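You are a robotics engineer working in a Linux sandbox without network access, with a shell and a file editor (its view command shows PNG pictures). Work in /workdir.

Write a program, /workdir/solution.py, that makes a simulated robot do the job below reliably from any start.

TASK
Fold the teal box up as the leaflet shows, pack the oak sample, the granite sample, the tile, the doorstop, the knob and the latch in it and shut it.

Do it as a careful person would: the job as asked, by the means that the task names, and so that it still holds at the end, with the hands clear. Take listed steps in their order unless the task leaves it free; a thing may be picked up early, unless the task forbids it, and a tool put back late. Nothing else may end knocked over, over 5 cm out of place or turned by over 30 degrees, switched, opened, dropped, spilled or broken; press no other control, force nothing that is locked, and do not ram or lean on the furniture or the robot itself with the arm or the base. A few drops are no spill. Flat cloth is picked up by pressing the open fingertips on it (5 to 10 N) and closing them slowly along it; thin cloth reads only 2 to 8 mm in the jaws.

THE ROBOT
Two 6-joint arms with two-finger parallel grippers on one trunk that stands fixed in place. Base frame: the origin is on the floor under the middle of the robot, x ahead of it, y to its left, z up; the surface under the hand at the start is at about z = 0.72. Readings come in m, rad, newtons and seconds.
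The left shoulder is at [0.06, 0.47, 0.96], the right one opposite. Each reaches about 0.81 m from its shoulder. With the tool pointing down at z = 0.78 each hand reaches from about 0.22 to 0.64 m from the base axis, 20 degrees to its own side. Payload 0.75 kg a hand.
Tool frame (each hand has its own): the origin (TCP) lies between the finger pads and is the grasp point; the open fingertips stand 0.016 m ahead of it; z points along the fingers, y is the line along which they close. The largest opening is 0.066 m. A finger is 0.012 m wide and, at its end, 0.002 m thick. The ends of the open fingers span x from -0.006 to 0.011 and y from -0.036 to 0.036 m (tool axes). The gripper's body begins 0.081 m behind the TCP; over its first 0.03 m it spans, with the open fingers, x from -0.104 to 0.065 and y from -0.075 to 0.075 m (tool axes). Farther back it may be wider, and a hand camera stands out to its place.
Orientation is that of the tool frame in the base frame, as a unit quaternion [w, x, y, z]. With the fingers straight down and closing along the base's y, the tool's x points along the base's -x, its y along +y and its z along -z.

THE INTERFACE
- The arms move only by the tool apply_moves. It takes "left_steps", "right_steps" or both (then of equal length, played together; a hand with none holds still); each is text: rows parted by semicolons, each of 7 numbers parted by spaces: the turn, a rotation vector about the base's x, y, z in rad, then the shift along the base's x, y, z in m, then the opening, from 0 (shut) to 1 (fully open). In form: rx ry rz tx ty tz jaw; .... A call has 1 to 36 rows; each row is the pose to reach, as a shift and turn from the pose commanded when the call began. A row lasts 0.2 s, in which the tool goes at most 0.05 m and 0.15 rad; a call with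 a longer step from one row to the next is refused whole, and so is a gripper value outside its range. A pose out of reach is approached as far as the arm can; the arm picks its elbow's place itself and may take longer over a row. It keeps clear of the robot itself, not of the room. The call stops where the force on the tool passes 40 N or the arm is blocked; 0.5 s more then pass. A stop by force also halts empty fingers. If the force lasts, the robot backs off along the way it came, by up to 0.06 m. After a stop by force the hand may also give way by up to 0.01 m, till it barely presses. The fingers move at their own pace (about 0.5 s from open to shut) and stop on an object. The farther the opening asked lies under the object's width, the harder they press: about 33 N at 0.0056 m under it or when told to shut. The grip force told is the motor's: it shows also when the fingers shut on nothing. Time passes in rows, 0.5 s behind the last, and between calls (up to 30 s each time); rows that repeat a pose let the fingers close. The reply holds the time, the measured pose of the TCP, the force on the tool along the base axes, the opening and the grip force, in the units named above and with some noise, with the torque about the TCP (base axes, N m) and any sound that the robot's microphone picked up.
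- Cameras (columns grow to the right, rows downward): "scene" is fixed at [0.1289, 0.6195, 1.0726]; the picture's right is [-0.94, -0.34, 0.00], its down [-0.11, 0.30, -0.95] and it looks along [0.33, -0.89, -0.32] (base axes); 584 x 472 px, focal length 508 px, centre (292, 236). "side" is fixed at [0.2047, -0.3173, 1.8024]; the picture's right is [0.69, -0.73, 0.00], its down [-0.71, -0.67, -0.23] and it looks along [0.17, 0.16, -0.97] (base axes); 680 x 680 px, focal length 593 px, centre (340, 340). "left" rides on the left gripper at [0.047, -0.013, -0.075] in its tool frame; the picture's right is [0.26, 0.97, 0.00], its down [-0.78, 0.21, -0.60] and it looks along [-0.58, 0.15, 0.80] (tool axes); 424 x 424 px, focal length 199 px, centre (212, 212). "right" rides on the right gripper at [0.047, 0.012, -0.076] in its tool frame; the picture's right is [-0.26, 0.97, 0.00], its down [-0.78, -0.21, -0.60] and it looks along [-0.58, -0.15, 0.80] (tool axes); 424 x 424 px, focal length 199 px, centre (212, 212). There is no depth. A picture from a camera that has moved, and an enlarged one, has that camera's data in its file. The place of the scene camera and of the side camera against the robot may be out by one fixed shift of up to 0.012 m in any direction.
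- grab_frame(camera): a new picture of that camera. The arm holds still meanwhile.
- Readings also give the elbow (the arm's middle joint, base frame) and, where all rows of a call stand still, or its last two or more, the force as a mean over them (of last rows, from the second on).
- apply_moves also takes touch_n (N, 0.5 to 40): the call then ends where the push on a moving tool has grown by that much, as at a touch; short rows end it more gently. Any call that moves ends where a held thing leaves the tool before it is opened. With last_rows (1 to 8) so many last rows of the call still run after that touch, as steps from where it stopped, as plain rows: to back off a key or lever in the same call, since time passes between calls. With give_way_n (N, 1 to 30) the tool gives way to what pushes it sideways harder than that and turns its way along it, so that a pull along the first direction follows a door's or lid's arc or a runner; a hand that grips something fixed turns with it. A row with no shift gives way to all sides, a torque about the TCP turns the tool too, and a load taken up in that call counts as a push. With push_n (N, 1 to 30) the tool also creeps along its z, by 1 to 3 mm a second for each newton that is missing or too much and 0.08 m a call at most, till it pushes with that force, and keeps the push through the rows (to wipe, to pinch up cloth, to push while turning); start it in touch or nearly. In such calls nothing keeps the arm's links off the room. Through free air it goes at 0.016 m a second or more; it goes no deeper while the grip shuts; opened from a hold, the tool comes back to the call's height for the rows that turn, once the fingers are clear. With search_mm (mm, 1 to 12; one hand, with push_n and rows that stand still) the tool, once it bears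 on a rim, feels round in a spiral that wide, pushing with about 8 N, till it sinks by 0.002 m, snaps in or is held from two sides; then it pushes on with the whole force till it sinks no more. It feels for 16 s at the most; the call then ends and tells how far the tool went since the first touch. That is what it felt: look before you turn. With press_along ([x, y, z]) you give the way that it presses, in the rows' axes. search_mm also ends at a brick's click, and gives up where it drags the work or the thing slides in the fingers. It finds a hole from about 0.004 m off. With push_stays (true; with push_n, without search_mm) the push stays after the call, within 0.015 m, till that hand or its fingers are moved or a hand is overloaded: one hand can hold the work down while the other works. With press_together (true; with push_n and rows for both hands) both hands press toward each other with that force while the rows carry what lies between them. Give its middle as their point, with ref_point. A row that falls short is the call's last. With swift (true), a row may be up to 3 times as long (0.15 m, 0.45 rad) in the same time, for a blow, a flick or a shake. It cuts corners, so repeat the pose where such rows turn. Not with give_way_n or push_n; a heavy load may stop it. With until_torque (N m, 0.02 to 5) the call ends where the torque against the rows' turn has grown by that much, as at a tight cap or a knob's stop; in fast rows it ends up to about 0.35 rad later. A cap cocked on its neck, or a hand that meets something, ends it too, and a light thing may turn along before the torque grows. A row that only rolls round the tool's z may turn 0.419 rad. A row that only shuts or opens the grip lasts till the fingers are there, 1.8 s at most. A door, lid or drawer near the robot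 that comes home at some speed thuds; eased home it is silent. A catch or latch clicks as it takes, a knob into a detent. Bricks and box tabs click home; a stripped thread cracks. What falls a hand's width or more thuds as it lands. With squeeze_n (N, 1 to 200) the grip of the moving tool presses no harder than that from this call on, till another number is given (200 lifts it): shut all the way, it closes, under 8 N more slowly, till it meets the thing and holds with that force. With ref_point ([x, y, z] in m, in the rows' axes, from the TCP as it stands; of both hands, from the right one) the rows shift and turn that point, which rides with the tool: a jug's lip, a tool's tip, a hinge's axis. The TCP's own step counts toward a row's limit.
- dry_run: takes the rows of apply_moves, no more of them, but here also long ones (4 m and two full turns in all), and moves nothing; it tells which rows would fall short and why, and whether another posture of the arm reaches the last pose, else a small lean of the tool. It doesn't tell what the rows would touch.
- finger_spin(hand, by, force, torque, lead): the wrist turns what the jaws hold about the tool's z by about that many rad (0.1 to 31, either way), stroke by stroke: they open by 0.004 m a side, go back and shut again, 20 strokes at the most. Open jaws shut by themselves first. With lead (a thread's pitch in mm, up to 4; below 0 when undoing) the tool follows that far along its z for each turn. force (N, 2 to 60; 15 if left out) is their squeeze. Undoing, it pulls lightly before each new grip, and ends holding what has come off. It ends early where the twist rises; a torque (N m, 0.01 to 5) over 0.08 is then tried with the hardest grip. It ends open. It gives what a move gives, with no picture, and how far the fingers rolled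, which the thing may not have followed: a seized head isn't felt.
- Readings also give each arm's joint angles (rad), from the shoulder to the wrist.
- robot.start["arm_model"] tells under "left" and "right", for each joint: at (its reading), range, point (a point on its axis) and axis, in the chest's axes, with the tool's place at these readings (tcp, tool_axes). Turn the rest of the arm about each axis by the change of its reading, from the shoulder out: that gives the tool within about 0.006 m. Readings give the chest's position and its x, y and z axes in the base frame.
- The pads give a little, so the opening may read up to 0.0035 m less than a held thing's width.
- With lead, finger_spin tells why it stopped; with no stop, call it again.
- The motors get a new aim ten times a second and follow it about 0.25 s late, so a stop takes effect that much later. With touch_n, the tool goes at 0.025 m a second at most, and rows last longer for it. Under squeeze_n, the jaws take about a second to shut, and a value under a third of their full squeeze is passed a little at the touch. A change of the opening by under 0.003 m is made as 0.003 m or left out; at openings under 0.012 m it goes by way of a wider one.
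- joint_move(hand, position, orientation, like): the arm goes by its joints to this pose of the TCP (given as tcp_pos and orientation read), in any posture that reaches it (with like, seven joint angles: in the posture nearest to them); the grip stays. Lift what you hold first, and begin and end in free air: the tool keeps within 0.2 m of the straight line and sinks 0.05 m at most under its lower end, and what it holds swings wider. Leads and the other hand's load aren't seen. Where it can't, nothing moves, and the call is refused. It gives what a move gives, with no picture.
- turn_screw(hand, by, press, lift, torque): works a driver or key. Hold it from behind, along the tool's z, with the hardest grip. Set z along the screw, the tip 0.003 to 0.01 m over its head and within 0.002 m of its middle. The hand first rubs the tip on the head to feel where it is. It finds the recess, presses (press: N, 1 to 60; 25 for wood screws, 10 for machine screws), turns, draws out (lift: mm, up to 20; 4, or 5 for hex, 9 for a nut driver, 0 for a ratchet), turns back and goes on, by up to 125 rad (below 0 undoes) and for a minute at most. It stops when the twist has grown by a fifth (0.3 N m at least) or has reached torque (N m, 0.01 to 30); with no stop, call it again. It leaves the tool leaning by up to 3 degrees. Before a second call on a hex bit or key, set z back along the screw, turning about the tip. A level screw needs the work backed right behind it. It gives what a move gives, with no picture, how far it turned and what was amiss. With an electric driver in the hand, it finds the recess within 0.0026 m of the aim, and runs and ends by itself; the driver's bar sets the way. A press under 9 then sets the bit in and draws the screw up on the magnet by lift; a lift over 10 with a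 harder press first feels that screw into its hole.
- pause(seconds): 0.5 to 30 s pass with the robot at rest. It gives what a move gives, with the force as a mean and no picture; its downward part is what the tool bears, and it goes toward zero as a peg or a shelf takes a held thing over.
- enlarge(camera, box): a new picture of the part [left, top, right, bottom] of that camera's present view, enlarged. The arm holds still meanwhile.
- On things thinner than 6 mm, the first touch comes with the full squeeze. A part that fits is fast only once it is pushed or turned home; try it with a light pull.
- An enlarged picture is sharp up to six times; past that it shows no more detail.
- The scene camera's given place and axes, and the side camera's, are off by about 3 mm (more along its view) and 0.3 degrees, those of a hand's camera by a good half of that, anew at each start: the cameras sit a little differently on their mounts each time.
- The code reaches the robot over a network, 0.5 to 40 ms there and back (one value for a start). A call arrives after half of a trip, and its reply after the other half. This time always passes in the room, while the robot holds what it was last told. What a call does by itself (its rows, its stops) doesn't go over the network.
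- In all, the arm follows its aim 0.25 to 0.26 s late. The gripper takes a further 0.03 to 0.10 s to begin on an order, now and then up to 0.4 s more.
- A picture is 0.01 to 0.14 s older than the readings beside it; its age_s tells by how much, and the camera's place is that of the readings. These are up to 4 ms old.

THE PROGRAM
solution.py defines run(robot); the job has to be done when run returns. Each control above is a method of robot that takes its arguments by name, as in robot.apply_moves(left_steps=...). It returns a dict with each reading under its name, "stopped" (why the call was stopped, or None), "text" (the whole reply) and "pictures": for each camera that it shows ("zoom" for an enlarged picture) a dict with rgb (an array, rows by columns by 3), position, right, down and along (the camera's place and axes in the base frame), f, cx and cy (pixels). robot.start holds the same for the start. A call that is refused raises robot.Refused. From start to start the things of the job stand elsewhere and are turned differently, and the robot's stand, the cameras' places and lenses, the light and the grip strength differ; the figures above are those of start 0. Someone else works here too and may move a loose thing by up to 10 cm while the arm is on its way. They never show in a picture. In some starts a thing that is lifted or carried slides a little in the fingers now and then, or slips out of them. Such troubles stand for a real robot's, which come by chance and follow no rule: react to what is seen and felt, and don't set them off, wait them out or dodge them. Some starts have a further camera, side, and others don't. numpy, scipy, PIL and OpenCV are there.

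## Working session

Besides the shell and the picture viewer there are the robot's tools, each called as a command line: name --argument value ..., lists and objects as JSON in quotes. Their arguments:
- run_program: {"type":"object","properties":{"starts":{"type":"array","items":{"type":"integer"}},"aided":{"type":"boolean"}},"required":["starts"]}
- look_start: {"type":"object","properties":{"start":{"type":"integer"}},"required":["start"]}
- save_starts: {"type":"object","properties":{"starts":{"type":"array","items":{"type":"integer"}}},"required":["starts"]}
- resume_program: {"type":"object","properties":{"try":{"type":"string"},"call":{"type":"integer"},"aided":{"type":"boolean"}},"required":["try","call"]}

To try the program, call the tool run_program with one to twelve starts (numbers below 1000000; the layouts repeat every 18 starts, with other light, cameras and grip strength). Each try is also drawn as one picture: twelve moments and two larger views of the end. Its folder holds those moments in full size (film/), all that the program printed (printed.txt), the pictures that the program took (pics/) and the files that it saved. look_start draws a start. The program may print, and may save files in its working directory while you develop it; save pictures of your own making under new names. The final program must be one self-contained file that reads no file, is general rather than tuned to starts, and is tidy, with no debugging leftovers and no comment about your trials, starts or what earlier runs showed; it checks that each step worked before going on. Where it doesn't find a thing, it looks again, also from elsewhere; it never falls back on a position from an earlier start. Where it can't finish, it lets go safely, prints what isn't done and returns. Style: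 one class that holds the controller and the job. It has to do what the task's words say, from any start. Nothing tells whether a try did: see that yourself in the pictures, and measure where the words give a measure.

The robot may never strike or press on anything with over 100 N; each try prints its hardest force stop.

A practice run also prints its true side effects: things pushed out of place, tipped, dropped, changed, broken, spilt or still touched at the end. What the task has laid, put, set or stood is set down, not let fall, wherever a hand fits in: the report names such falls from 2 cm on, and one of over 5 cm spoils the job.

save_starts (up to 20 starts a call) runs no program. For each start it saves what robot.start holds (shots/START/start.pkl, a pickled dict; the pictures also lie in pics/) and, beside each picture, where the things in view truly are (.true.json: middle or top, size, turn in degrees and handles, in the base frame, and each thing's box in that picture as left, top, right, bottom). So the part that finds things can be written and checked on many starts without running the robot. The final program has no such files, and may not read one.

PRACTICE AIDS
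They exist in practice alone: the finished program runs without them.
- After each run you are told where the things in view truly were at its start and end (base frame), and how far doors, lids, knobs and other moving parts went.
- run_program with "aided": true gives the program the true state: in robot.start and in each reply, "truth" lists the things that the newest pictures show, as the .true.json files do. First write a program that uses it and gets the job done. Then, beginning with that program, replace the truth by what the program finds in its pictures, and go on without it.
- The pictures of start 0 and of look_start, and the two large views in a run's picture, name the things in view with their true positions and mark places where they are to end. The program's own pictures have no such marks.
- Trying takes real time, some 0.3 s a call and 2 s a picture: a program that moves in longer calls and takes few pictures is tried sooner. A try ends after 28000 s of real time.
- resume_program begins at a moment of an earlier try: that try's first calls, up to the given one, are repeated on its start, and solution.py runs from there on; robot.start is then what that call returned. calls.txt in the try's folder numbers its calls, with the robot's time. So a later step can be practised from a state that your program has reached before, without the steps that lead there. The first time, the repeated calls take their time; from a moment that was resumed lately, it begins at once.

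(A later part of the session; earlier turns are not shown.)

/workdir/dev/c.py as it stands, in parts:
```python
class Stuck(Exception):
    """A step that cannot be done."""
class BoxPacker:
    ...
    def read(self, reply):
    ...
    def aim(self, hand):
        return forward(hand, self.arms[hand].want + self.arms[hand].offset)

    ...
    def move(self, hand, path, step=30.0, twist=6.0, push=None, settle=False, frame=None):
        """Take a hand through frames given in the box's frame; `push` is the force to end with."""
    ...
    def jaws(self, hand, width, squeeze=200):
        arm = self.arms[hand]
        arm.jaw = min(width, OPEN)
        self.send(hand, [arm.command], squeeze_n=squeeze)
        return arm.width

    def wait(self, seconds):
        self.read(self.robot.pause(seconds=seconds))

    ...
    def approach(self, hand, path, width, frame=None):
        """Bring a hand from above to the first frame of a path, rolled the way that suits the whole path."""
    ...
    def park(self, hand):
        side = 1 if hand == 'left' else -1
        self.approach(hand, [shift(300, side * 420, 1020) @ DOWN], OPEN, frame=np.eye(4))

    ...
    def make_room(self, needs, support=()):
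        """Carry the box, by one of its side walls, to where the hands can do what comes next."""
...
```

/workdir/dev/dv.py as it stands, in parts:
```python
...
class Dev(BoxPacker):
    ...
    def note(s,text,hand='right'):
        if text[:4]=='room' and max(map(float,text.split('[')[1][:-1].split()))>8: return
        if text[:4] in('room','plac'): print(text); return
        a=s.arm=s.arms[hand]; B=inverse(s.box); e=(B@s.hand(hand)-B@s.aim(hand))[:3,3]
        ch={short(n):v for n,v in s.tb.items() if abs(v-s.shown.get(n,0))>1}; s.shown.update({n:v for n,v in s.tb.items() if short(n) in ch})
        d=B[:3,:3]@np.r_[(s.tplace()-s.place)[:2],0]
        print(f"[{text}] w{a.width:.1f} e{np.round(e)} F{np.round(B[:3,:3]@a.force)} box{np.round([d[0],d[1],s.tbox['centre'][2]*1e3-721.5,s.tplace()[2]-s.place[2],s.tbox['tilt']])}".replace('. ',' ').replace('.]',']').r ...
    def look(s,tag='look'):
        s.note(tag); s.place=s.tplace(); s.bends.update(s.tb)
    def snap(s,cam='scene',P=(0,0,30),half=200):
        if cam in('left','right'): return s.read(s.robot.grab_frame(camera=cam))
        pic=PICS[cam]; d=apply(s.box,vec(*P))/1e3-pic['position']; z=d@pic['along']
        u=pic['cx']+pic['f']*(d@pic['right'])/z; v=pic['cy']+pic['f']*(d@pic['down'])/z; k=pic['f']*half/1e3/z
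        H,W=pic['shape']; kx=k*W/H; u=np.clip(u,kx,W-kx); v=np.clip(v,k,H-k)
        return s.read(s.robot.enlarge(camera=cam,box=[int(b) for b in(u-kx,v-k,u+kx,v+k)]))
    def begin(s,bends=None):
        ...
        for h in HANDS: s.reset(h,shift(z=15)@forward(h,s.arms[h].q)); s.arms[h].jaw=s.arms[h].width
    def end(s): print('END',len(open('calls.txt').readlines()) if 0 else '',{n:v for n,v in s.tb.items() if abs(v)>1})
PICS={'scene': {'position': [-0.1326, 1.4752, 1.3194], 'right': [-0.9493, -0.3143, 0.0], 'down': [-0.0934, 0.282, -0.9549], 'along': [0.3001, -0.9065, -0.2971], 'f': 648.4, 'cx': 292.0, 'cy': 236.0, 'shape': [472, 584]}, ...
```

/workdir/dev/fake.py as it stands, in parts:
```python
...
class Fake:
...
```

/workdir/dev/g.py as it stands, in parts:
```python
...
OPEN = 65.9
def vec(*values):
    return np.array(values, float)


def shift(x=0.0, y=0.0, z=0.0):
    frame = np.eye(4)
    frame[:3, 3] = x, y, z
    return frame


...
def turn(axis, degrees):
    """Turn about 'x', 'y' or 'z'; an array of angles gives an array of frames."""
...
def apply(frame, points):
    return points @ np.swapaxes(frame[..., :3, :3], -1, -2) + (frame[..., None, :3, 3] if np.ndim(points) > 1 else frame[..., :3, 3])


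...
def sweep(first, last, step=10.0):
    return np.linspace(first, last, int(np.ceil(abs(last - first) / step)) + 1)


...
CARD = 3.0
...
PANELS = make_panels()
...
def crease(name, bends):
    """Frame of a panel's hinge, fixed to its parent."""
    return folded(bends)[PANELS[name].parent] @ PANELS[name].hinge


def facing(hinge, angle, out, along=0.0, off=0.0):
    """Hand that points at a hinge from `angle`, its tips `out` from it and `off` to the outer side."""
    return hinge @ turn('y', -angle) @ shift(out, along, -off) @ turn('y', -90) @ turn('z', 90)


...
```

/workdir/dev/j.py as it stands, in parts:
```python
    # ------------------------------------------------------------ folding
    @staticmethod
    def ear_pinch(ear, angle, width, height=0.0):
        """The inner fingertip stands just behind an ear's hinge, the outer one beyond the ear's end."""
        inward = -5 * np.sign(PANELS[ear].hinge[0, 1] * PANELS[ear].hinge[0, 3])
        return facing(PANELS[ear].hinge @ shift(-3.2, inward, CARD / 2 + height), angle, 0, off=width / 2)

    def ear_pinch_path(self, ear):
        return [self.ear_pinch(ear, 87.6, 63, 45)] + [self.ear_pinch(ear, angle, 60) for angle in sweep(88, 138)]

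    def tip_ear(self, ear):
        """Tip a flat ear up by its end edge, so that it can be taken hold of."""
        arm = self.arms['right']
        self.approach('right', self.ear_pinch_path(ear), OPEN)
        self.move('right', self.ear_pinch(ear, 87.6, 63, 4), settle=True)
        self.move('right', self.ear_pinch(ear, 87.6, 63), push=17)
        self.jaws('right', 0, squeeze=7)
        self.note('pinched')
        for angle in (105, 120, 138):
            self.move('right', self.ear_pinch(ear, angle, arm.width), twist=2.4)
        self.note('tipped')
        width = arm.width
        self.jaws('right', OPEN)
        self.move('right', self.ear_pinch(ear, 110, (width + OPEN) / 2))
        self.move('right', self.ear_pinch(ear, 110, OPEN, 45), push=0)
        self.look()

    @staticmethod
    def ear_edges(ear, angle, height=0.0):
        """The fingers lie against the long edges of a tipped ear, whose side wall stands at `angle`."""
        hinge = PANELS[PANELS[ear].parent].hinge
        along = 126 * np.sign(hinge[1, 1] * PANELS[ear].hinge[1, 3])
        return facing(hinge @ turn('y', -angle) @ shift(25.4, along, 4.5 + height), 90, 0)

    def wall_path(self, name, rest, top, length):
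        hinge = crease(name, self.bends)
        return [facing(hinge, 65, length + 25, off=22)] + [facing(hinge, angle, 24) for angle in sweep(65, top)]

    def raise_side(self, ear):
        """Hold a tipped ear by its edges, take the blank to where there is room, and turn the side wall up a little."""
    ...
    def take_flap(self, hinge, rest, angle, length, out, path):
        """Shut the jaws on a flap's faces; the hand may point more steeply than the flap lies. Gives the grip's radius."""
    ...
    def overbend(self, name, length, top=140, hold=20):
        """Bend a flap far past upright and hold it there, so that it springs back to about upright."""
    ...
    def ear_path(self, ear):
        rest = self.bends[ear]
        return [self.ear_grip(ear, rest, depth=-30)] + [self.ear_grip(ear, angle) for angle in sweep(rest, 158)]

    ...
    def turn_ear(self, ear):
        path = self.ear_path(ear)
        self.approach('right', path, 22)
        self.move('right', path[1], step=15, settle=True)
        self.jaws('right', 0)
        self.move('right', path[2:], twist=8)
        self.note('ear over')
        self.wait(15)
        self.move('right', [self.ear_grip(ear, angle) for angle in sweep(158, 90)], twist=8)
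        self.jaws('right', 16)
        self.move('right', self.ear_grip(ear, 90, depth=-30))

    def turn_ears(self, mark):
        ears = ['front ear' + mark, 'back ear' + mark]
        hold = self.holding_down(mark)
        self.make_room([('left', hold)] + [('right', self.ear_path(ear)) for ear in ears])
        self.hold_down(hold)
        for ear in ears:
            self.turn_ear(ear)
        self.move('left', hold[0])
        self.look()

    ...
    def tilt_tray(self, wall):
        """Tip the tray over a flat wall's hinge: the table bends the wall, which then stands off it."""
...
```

run_program --starts '[6]' --aided true

```text
start 6: the program crashed; ended at 87 s after 44 calls; force stops 2, the hardest at 56 N; side effects: none; picture: runs/033_start6/film.png
truly, at the start (base frame, m): teal box middle [0.447, -0.156, 0.721], turned -170.0 degrees; oak sample middle [0.268, 0.173, 0.729], turned -67.0 degrees; teal box inside top [0.447, -0.158, 0.723], turned -170.0 degrees; granite sample middle [0.565, 0.218, 0.729], turned -100.0 degrees; tile middle [0.437, 0.289, 0.729], turned 39.0 degrees; doorstop middle [0.36, 0.123, 0.731], turned -65.0 degrees; knob middle [0.588, 0.107, 0.731], turned -72.0 degrees; latch middle [0.464, 0.148, 0.73], turned 172.0 degrees; teal box right front ear middle [0.306, -0.051, 0.721], turned to -0.0 degrees (shut 90.0, open 0.0); teal box right side middle [0.327, -0.177, 0.721], turned to 0.0 degrees (shut 90.0, open 0.0); teal box front wall middle [0.425, -0.032, 0.721], turned to -0.0 degrees (shut 90.0, open 0.0); teal box wall top middle [0.421, -0.004, 0.721], turned to -0.0 degrees (shut 90.0, open 0.0); teal box inner wall middle [0.416, 0.023, 0.721], turned to 0.0 degrees (shut 90.0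, open 0.0); teal box right back ear middle [0.349, -0.301, 0.721], turned to 0.0 degrees (shut 90.0, open 0.0); teal box back wall middle [0.468, -0.281, 0.721], turned to -0.0 degrees (shut 90.0, open 0.0); teal box left front ear middle [0.544, -0.01, 0.721], turned to -0.0 degrees (shut 90.0, open 0.0)
truly, at the end (base frame, m): teal box middle [0.456, -0.14, 0.722], turned -170.0 degrees; oak sample middle [0.268, 0.173, 0.729], turned -67.0 degrees; teal box inside top [0.456, -0.142, 0.723], turned -170.0 degrees; granite sample middle [0.565, 0.218, 0.729], turned -100.0 degrees; tile middle [0.437, 0.289, 0.729], turned 39.0 degrees; doorstop middle [0.36, 0.123, 0.731], turned -65.0 degrees; knob middle [0.588, 0.107, 0.731], turned -72.0 degrees; latch middle [0.464, 0.148, 0.73], turned 172.0 degrees; teal box right side middle [0.336, -0.161, 0.721], turned to -0.0 degrees (shut 90.0, open 0.0); teal box right front ear middle [0.315, -0.035, 0.722], turned to 0.1 degrees (shut 90.0, open 0.0); teal box right back ear middle [0.358, -0.285, 0.722], turned to 1.3 degrees (shut 90.0, open 0.0); teal box front wall middle [0.434, -0.016, 0.721], turned to -0.0 degrees (shut 90.0, open 0.0); teal box back wall middle [0.477, -0.264, 0.722], turned to -0.0 degrees (shut 90.0, open 0.0); teal box wall top middle [0.429, 0.012, 0.721], turned to 0.0 degrees (shut 90.0, open 0.0); teal box inner wall middle [0.425, 0.039, 0.722], turned to 0.0 degrees (shut 90.0, open 0.0); teal box left side middle [0.575, -0.119, 0.722], turned to 0.0 degrees (shut 90.0, open 0.0)
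truly, parts that move: teal box right front ear turns from 90 (shut) to 0 (open) degrees: -0 at the start, -0 to 0.1 on the way, 0.1 at the end; teal box right side turns from 90 (shut) to 0 (open) degrees: 0 at the start, 0 to 0.2 on the way, -0 at the end; teal box front wall turns from 90 (shut) to 0 (open) degrees: -0 at the start, -0 to -0 on the way, -0 at the end; teal box wall top turns from 90 (shut) to 0 (open) degrees: -0 at the start, -0 to -0 on the way, 0 at the end; teal box inner wall turns from 90 (shut) to 0 (open) degrees: 0 at the start, 0 to 0 on the way, 0 at the end; teal box right back ear turns from 90 (shut) to 0 (open) degrees: 0 at the start, -0.3 to 1.3 on the way, 1.3 at the end; teal box back wall turns from 90 (shut) to 0 (open) degrees: -0 at the start, -0.1 to -0 on the way, -0 at the end; teal box left front ear turns from 90 (shut) to 0 (open) degrees: -0 at the start, -0 to -0 on the way, -0 at the end
[pinched] w63.7 e[ 1 -1 -0] F[-4 -3 28] box[-0 -2 0 0 0] {}
[tipped] w0.0 e[ -8 -14 -4] F[ -8 -10 24] box[ -5 -11  0  1  0] {}
[STOP stopped in row 1 (right hand): the force on the tool passed its limit at 56 N (the readings are from] w19.4 e[ -5 -21  8] F[ 0 -0 0] box[ -1 -13  2  0  1] {}
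[look] w65.9 e[ 0 6 -4] F[ 4 3 -4] box[12 14 0 0 0] {bear- 1.3}
place [ 460. -240.    0.] room 28 (here -37)
[edge grip] w0.0 e[-1 0 1] F[ 3 1 -3] box[0 0 0 0 0] {}
[lifted] w0.0 e[-1 -0 -1] F[-4 -1 2] box[ -4 100  0 10  0] {}
[look] w55.9 e[0 1 1] F[ 1 1 -2] box[ -4 100  0 10  0] {}
room right [ -37. -125.]
[STOP stopped in row 1 (right hand): the force on the tool passed its limit at 40 N (the readings are from] w19.7 e[-0 2 4] F[-3 -2 6] box[0 0 0 0 0] {}
[flap grip] w0.0 e[0 1 0] F[ 1 0 -2] box[0 0 0 0 0] {}
   ! right hand out of reach, approached as far as the arm can: row 16 (row 16: joint 2 at its end (1 is at the shoulder); short by 0.003 m and 0
[over] w0.0 e[5 0 3] F[-10 -4  2] box[0 0 0 0 0] {}
[look] w21.9 e[ 3 8 12] F[ 3 3 -3] box[0 0 0 0 0] {}
place [ 400. -220.   24.] room 28 (here -59)
Traceback (most recent call last):
  File "solution.py", line 657, in run
    b.make_room([('right',b.ear_pinch_path('front ear+'))])
    ~~~~~~~~~~~^^^^^^^^^^^^^^^^^^^^^^^^^^^^^^^^^^^^^^^^^^^^
  File "solution.py", line 446, in make_room
    grip = max(grips, key=lambda g: min(25, max(self.room('right', route @ g @ roll) for roll in ROLLS)))
ValueError: max() iterable argument is empty
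```

```bash
cd /workdir/dev; python3 - <<'E'
s=open('j.py').read()
a=s.index("        arm = self.arms['right']\n        self.approach('right', self.ear_pinch_path(ear), OPEN)")
b=s.index("    @staticmethod\n    def ear_edges")
s=s[:a]+'''        arm = self.arms['right']
        self.approach('right', self.ear_pinch_path(ear), OPEN)
        for level in (87.0, 85.5, 88.0, 84.0):
            self.move('right', self.ear_pinch(ear, level, 64, 5), settle=True)
            self.move('right', self.ear_pinch(ear, level, 64), push=8)
            self.jaws('right', 0, squeeze=7)
            self.note('pinched')
            if arm.width > 52:
                self.move('right', self.ear_pinch(ear, 93, arm.width), twist=0.5, push=16)
                self.note('caught')
            for angle in (102, 120, 138):
                if arm.width > 45:
                    self.move('right', self.ear_pinch(ear, angle, arm.width), twist=2.4)
            self.note('tipped')
            if arm.width > 45:
                break
            self.move('right', shift(z=10) @ self.aim('right') @ arm.roll, push=0, frame=np.eye(4))
            self.jaws('right', OPEN)
        else:
            raise Stuck('the %s does not come up' % ear)
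        width = arm.width
        self.jaws('right', OPEN)
        self.move('right', self.ear_pinch(ear, 110, (width + OPEN) / 2))
        self.move('right', self.ear_pinch(ear, 110, OPEN, 45), push=0)
        self.look()

'''+s[b:]
open('j.py','w').write(s)
s=open('dv.py').read()
s=s.replace("    def end(s):","    def must(s,n,lo):\n        if s.bends[n]<lo: raise SystemExit('FAIL '+n)\n    def end(s):")
open('dv.py','w').write(s)
E
cat > e22.py <<'E'
def run(robot):
    b=Dev(robot); b.begin()
    b.tip_ear('back ear-'); b.must('back ear-',12); b.raise_side('back ear-'); b.overbend('side-',49); b.must('side-',70)
    b.make_room([('right',b.ear_pinch_path('back ear+'))])
    b.tip_ear('back ear+'); b.must('back ear+',12); b.raise_side('back ear+'); b.overbend('side+',49); b.must('side+',70)
    b.turn_ears('-'); b.turn_ears('+'); b.park('left'); b.end()
E
./mk g.py c.py j.py dv.py e22.py
```

```text
(no output)
```

run_program --starts '[6]' --aided true

```text
start 6: the program ran to its end; ended at 413 s after 225 calls; force stops 1, the hardest at 52 N; side effects: none; picture: runs/034_start6/film.png
truly, at the start (base frame, m): teal box middle [0.447, -0.156, 0.721], turned -170.0 degrees; oak sample middle [0.268, 0.173, 0.729], turned -67.0 degrees; teal box inside top [0.447, -0.158, 0.723], turned -170.0 degrees; granite sample middle [0.565, 0.218, 0.729], turned -100.0 degrees; tile middle [0.437, 0.289, 0.729], turned 39.0 degrees; doorstop middle [0.36, 0.123, 0.731], turned -65.0 degrees; knob middle [0.588, 0.107, 0.731], turned -72.0 degrees; latch middle [0.464, 0.148, 0.73], turned 172.0 degrees; teal box right front ear middle [0.306, -0.051, 0.721], turned to -0.0 degrees (shut 90.0, open 0.0); teal box right side middle [0.327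, -0.177, 0.721], turned to 0.0 degrees (shut 90.0, open 0.0); teal box front wall middle [0.425, -0.032, 0.721], turned to -0.0 degrees (shut 90.0, open 0.0); teal box wall top middle [0.421, -0.004, 0.721], turned to -0.0 degrees (shut 90.0, open 0.0); teal box inner wall middle [0.416, 0.023, 0.721], turned to 0.0 degrees (shut 90.0, open 0.0); teal box right back ear middle [0.349, -0.301, 0.721], turned to 0.0 degrees (shut 90.0, open 0.0); teal box back wall middle [0.468, -0.281, 0.721], turned to -0.0 degrees (shut 90.0, open 0.0); teal box left front ear middle [0.544, -0.01, 0.721], turned to -0.0 degrees (shut 90.0, open 0.0)
truly, at the end (base frame, m): teal box middle [0.393, -0.245, 0.722], turned 175.0 degrees; oak sample middle [0.268, 0.173, 0.729], turned -67.0 degrees; teal box inside top [0.392, -0.246, 0.723], turned 175.0 degrees; granite sample middle [0.565, 0.218, 0.729], turned -100.0 degrees; tile middle [0.437, 0.289, 0.729], turned 39.0 degrees; doorstop middle [0.36, 0.123, 0.731], turned -65.0 degrees; knob middle [0.588, 0.107, 0.731], turned -72.0 degrees; latch middle [0.464, 0.148, 0.73], turned 172.0 degrees; teal box left back ear middle [0.481, -0.379, 0.746], turned to -0.5 degrees (shut 90.0, open 0.0); teal box back wall middle [0.381, -0.37, 0.722], turned to -0.1 degrees (shut 90.0, open 0.0); teal box left side middle [0.492, -0.254, 0.746], turned to 81.9 degrees (shut 90.0, open 0.0); teal box right back ear middle [0.285, -0.361, 0.746], turned to 7.2 degrees (shut 90.0, open 0.0); teal box lid middle [0.37, -0.491, 0.721], turned to 0.1 degrees (shut 90.0, open 0.0); teal box left lid wing middle [0.48, -0.505, 0.722], turned to 0.1 degrees (shut 90.0, open 0.0); teal box right side middle [0.293, -0.235, 0.746], turned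 to 82.8 degrees (shut 90.0, open 0.0); teal box left front ear middle [0.473, -0.152, 0.75], turned to 87.9 degrees (shut 90.0, open 0.0)
truly, parts that move: teal box right front ear turns from 90 (shut) to 0 (open) degrees: -0 at the start, -6.6 to 154.3 on the way, 88.7 at the end; teal box right side turns from 90 (shut) to 0 (open) degrees: 0 at the start, -0.2 to 138.9 on the way, 82.8 at the end; teal box front wall turns from 90 (shut) to 0 (open) degrees: -0 at the start, -5.8 to 0.7 on the way, 0 at the end; teal box wall top turns from 90 (shut) to 0 (open) degrees: -0 at the start, -0.1 to 2 on the way, -0.1 at the end; teal box inner wall turns from 90 (shut) to 0 (open) degrees: 0 at the start, 0 to 2.6 on the way, 0.1 at the end; teal box right back ear turns from 90 (shut) to 0 (open) degrees: 0 at the start, -7.4 to 50.3 on the way, 7.2 at the end; teal box back wall turns from 90 (shut) to 0 (open) degrees: -0 at the start, -0.5 to 1.2 on the way, -0.1 at the end; teal box left front ear turns from 90 (shut) to 0 (open) degrees: -0 at the start, -7.5 to 154.6 on the way, 87.9 at the end

[look] w65.9 e[-3 -1 -2] F[ 2 1 -3] box[-0 -1 0 -1 0] {bear- 21.9}
place [ 460. -240.    0.] room 28 (here -5)
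[edge grip] w42.4 e[-2 -1 1] F[ 3 1 -0] box[-4 -0 0 0 0] {}
[lifted] w42.4 e[ 1 -0 -1] F[-5 -1 4] box[-2 3 0 1 0] {side- 54.4, bear- 19.6}
[look] w56.4 e[-2 -1 0] F[ 1 0 -4] box[-3 2 0 0 0] {side- 24.3}
[flap grip] w8.1 e[ 6 2 11] F[-4 -2 13] box[ 2 0 -0 0 0] {side- 39.3}
[over] w1.9 e[ 3 -1 2] F[-4 -2 8] box[ 0 -1 -0 1 0] {fear- -2.2, side- 137.2, bear- -1.4}
[look] w21.9 e[-2 -1 -1] F[ 4 3 -3] box[ 1 -2 0 0 0] {fear- -1.0, side- 81.9, bear- 1.3}
place [ 430. -260.    0.] room 30 (here -6)
[look] w19.7 e[ 1 -0 -0] F[ 1 1 -3] box[-1 2 0 0 0] {}
[pinched] w59.1 e[ 0 0 -0] F[-7 -1 16] box[ 1 -3 0 0 0] {fear+ 1.2}
[caught] w59.1 e[ 0 -2 -0] F[-3 -2 21] box[ 1 -3 0 0 0] {bear+ 6.0}
[tipped] w53.5 e[-1 -5 -1] F[-1 -4 21] box[ 1 -2 0 0 0] {bear+ 49.1}
[look] w65.9 e[-6 -1 -3] F[ 2 0 -2] box[-1 -1 0 0 0] {bear+ 19.6}
place [ 400. -220.  -24.] room 30 (here -33)
[edge grip] w42.4 e[-1 0 -0] F[-7 -0 1] box[-1 0 0 0 0] {}
[lifted] w42.4 e[-0 -1 0] F[2 1 2] box[ 1 2 2 -2 1] {bear+ 16.7, side+ 53.9}
[look] w56.4 e[ 1 -1 0] F[ 3 4 -2] box[-1 1 0 0 0] {side+ 24.3}
[flap grip] w12.4 e[-1 2 5] F[-1 -4 17] box[ 0 0 -0 0 0] {side+ 32.7}
[over] w1.9 e[-1 3 2] F[-1 2 8] box[-0 3 -0 -1 0] {fear+ -2.4, bear+ -1.6, side+ 137.5}
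[look] w21.9 e[-1 1 2] F[ 0 1 -3] box[ 2 -0 0 0 0] {fear+ -1.1, side+ 82.2}
place [ 400. -220.    0.] room 37 (here -61)
[look] w19.7 e[-0 3 2] F[ 1 0 -3] box[-1 5 0 -1 0] {}
[held at -10] w0.0 e[ 5 -6 19] F[-6 8 16] box[ 2 -5 0 0 0] {}
[ear over] w1.9 e[ 3 -2 1] F[ 2 2 -2] box[-7 -3 0 -3 0] {fear- 154.0}
[STOP stopped in row 3 (right hand): the force on the tool passed its limit at 52 N (the readings are from] w21.6 e[12 -3 14] F[-1 -1 5] box[-7 -3 2 -3 1] {fear- 88.7, front -5.8, rim 2.0, inner 2.6, bear- 11.6, back 1.2}
[ear over] w0.0 e[2 3 3] F[ 4 2 -3] box[-6 -4 0 -4 0] {front -1.1, rim 0.6, inner 0.4, bear- 7.2}
[look] w15.9 e[2 4 2] F[-0 -1 -3] box[-7 -3 0 -4 0] {}
place [ 380. -240.   -8.] room 29 (here -36)
[look] w19.7 e[2 0 1] F[ 0 1 -4] box[-2 -0 0 0 0] {back 0.0}
[held at -22] w0.0 e[ 10 -10 31] F[-5 7 16] box[ 4 -7 0 -1 0] {front -0.0}
[ear over] w1.9 e[ 8 -7 1] F[-7 -7 3] box[16 -4 2 2 1] {fear+ 154.3, bear+ -0.5}
[ear over] w0.0 e[ 1 -0 -0] F[-5 -3 2] box[17 -5 0 3 0] {fear+ 87.9}
[look] w15.9 e[ 2 -2 0] F[ 0 -0 -3] box[16 -3 0 3 0] {}
END  {'front ear-': 88.7, 'side-': 82.8, 'back ear-': 7.2, 'front ear+': 87.9, 'side+': 81.9}
```

```bash
cd /workdir/dev; python3 - <<'E'
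s=open('j.py').read()
s=s.replace('''        path = self.ear_path(ear)
        self.approach('right', path, 22)
        self.move('right', path[1], step=15, settle=True)''','''        self.approach('right', self.ear_path(ear), 22)
        self.look()
        path = self.ear_path(ear)
        self.move('right', path[:2], step=15, settle=True)''')
s=s.replace("ears = ['front ear' + mark, 'back ear' + mark]","ears = [ear for ear in ('front ear' + mark, 'back ear' + mark) if self.bends[ear] < 75]")
s+='''    def raise_front(self):
        """Take the whole front flap deep between the fingers and bring the front wall upright."""
        hinge = PANELS['front'].hinge
        path = [facing(hinge, angle, 42) for angle in sweep(45, 110)]
        self.make_room([('right', [facing(hinge, 45, 120, off=24)] + path)], ('front',))
        radius = self.take_flap(hinge, self.bends['front'], 45, 94, 40, path)
        self.move('right', [facing(hinge, angle, radius) for angle in sweep(45, 110)])
        self.note('front up')
        self.wait(15)
        self.move('right', [facing(hinge, angle, radius) for angle in sweep(110, 58)])
        self.jaws('right', 30)
        self.move('right', facing(hinge, 58, 125))
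        self.look()

    @staticmethod
    def inner_grip(front, curl, out=24.0):
        return facing(crease('inner', {'front': front, 'rim': curl / 2}), curl / 2, out)

    def curl_inner(self):
        """Bend the two creases of the wall's top, while the front wall is kept low."""
        front, curl = self.bends['front'], self.bends['rim'] + self.bends['inner']
        low = front - 4
        path = [self.inner_grip(front, curl, 75)] + [self.inner_grip(low, c) for c in sweep(curl, 141 - low)]
        self.make_room([('right', path)])
        self.approach('right', path, 22)
        self.move('right', path[1], step=15, settle=True)
        self.jaws('right', 0)
        self.move('right', path[2:], push=15)
        self.note('curled')
        self.wait(15)
        self.move('right', [self.inner_grip(front, c) for c in sweep(141 - front, 50)], push=0)
        self.jaws('right', 24)
        self.move('right', self.inner_grip(front, 50, 75))
        self.look()

    @staticmethod
    def rolling(front, curl, angle, width, slide=0.0):
        """The inner fingertip lies on the inner wall, or the back of that finger on the wall's edge."""
        wall = crease('inner', {'front': front, 'rim': curl / 2}) @ turn('y', -curl / 2)
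        slant = max(angle + 20 - front - curl, 0)
        contact = wall @ shift(46, 0, -CARD / 2) @ turn('y', -slant) @ shift(-13, 0, 0)
        return facing(shift(0, contact[1, 3] - slide, contact[2, 3]) @ turn('z', 90), angle, 0, off=width / 2 + 2)

    def roll_in(self):
        front, curl = self.bends['front'], self.bends['rim'] + self.bends['inner']
        path = [shift(0, 10, 25) @ self.rolling(front, curl, 120, OPEN)]
        path += [self.rolling(*key) for key in (
            (front, curl, 120, OPEN), (front + 2, 70, 120, OPEN, 6), (front + 4, 90, 120, OPEN, 10),
            (58, 110, 110, OPEN, 10), (65, 125, 95, OPEN, 10), (75, 135, 90, OPEN, 10))]
        self.make_room([('right', path)])
        self.approach('right', path, OPEN)
        for frame in path[1:]:
            self.move('right', frame, step=8, push=8)
            self.note('roll')
        self.snap(); self.snap('right')
        for width, height in ((40, 26), (28, 20), (18, 16), (0, 15)):
            self.arms['right'].jaw = width
            self.move('right', facing(shift(0, 93 - max(width, 9) / 2, height) @ turn('z', 90), 90, 0), step=4)
            self.note('pinch')
        self.snap()
        self.jaws('right', 30)
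        self.note('let go')
        self.move('right', shift(z=70) @ facing(shift(0, 88, 15) @ turn('z', 90), 90, 0), push=0)
        self.look()

'''
open('j.py','w').write(s)
E
cat > e23.py <<'E'
def run(robot):
    b=Dev(robot); b.begin({'front ear-': 88.7, 'side-': 82.8, 'back ear-': 7.2, 'front ear+': 87.9, 'side+': 81.9})
    b.turn_ears('+'); b.turn_ears('-'); b.park('left')
    b.tilt_tray('front'); b.must('front',15); b.raise_front(); b.must('front',35); b.curl_inner(); b.roll_in(); b.end()
E
./mk g.py c.py j.py dv.py e23.py
cat > t1.py <<'E'
exec(open('fake.py').read())
Dev.look=lambda s,tag='':None
on=Dev.note; Dev.note=lambda s,t,h='right': on(s,t) if t[:4] in('room','plac') else None
t=time.time(); f=Fake(); b=Dev(f); b.begin({'side-':82,'side+':82}); b.place=vec(393,-245,-5)
for e in PANELS:
    if 'ear' in e: b.bends[e]=88
b.tilt_tray('front'); b.bends['front']=23; b.raise_front(); b.bends.update(front=50,rim=8,inner=8); b.curl_inner(); b.bends.update(front=50,rim=24,inner=24); b.roll_in(); print(f.n,time.time()-t)
for k in((50,48,120,66),(52,70,120,66),(54,90,120,66),(58,110,110,66),(65,125,95,66),(75,135,90,66),(90,180,90,10)): print(apply(b.rolling(*k),np.array([[0,-k[3]/2,0],[0,k[3]/2,0]]))[:,1:].round().tolist())
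E
python3 t1.py
```

```text
place [ 390. -260.    0.] room 29 (here -4)
place [ 380. -280.   16.] room 29 (here -46)
place [ 380. -280.   16.] room 45 (here 45)
place [ 380. -280.   16.] room 40 (here 40)
65 2.769153356552124
[[142.0, 84.0], [199.0, 117.0]]
[[121.0, 79.0], [178.0, 112.0]]
[[105.0, 69.0], [162.0, 102.0]]
[[95.0, 58.0], [157.0, 81.0]]
[[87.0, 47.0], [153.0, 53.0]]
[[81.0, 38.0], [147.0, 38.0]]
[[95.0, 18.0], [105.0, 18.0]]
```

```bash
cd /workdir; ls dev; wc -l dev/*.py | tail -50
```

```text
arm.py
c.py
cal_005_start24.pkl
cal_005_start6.pkl
dv.py
e1.py
e10.py
e11.py
e12.py
e13.py
e14.py
e15.py
e16.py
e17.py
e18.py
e19.py
e2.py
e20.py
e21.py
e22.py
e23.py
e3.py
e4.py
e5.py
e6.py
e7.py
e8.py
e9.py
fake.py
fitfr.py
fitk.py
g.py
hing.py
items.py
j.py
kin0.py
last
lay.py
lib0.py
lib1.py
mk
mont.py
off.py
st6.py
t1.py
vis0.py
ws.py
  123 dev/arm.py
  243 dev/c.py
   48 dev/dv.py
   22 dev/e1.py
   17 dev/e10.py
   17 dev/e11.py
   13 dev/e12.py
   14 dev/e13.py
   19 dev/e14.py
   28 dev/e15.py
   27 dev/e16.py
   21 dev/e17.py
   19 dev/e18.py
   28 dev/e19.py
   12 dev/e2.py
   23 dev/e20.py
   23 dev/e21.py
    6 dev/e22.py
    4 dev/e23.py
   22 dev/e3.py
   15 dev/e4.py
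   19 dev/e5.py
   15 dev/e6.py
   15 dev/e7.py
   20 dev/e8.py
   17 dev/e9.py
   24 dev/fake.py
   25 dev/fitfr.py
    8 dev/fitk.py
  212 dev/g.py
   11 dev/hing.py
    8 dev/items.py
  229 dev/j.py
   24 dev/kin0.py
   13 dev/lay.py
   75 dev/lib0.py
   44 dev/lib1.py
   12 dev/mont.py
   10 dev/off.py
    1 dev/st6.py
    8 dev/t1.py
  140 dev/vis0.py
   22 dev/ws.py
 1696 total
```

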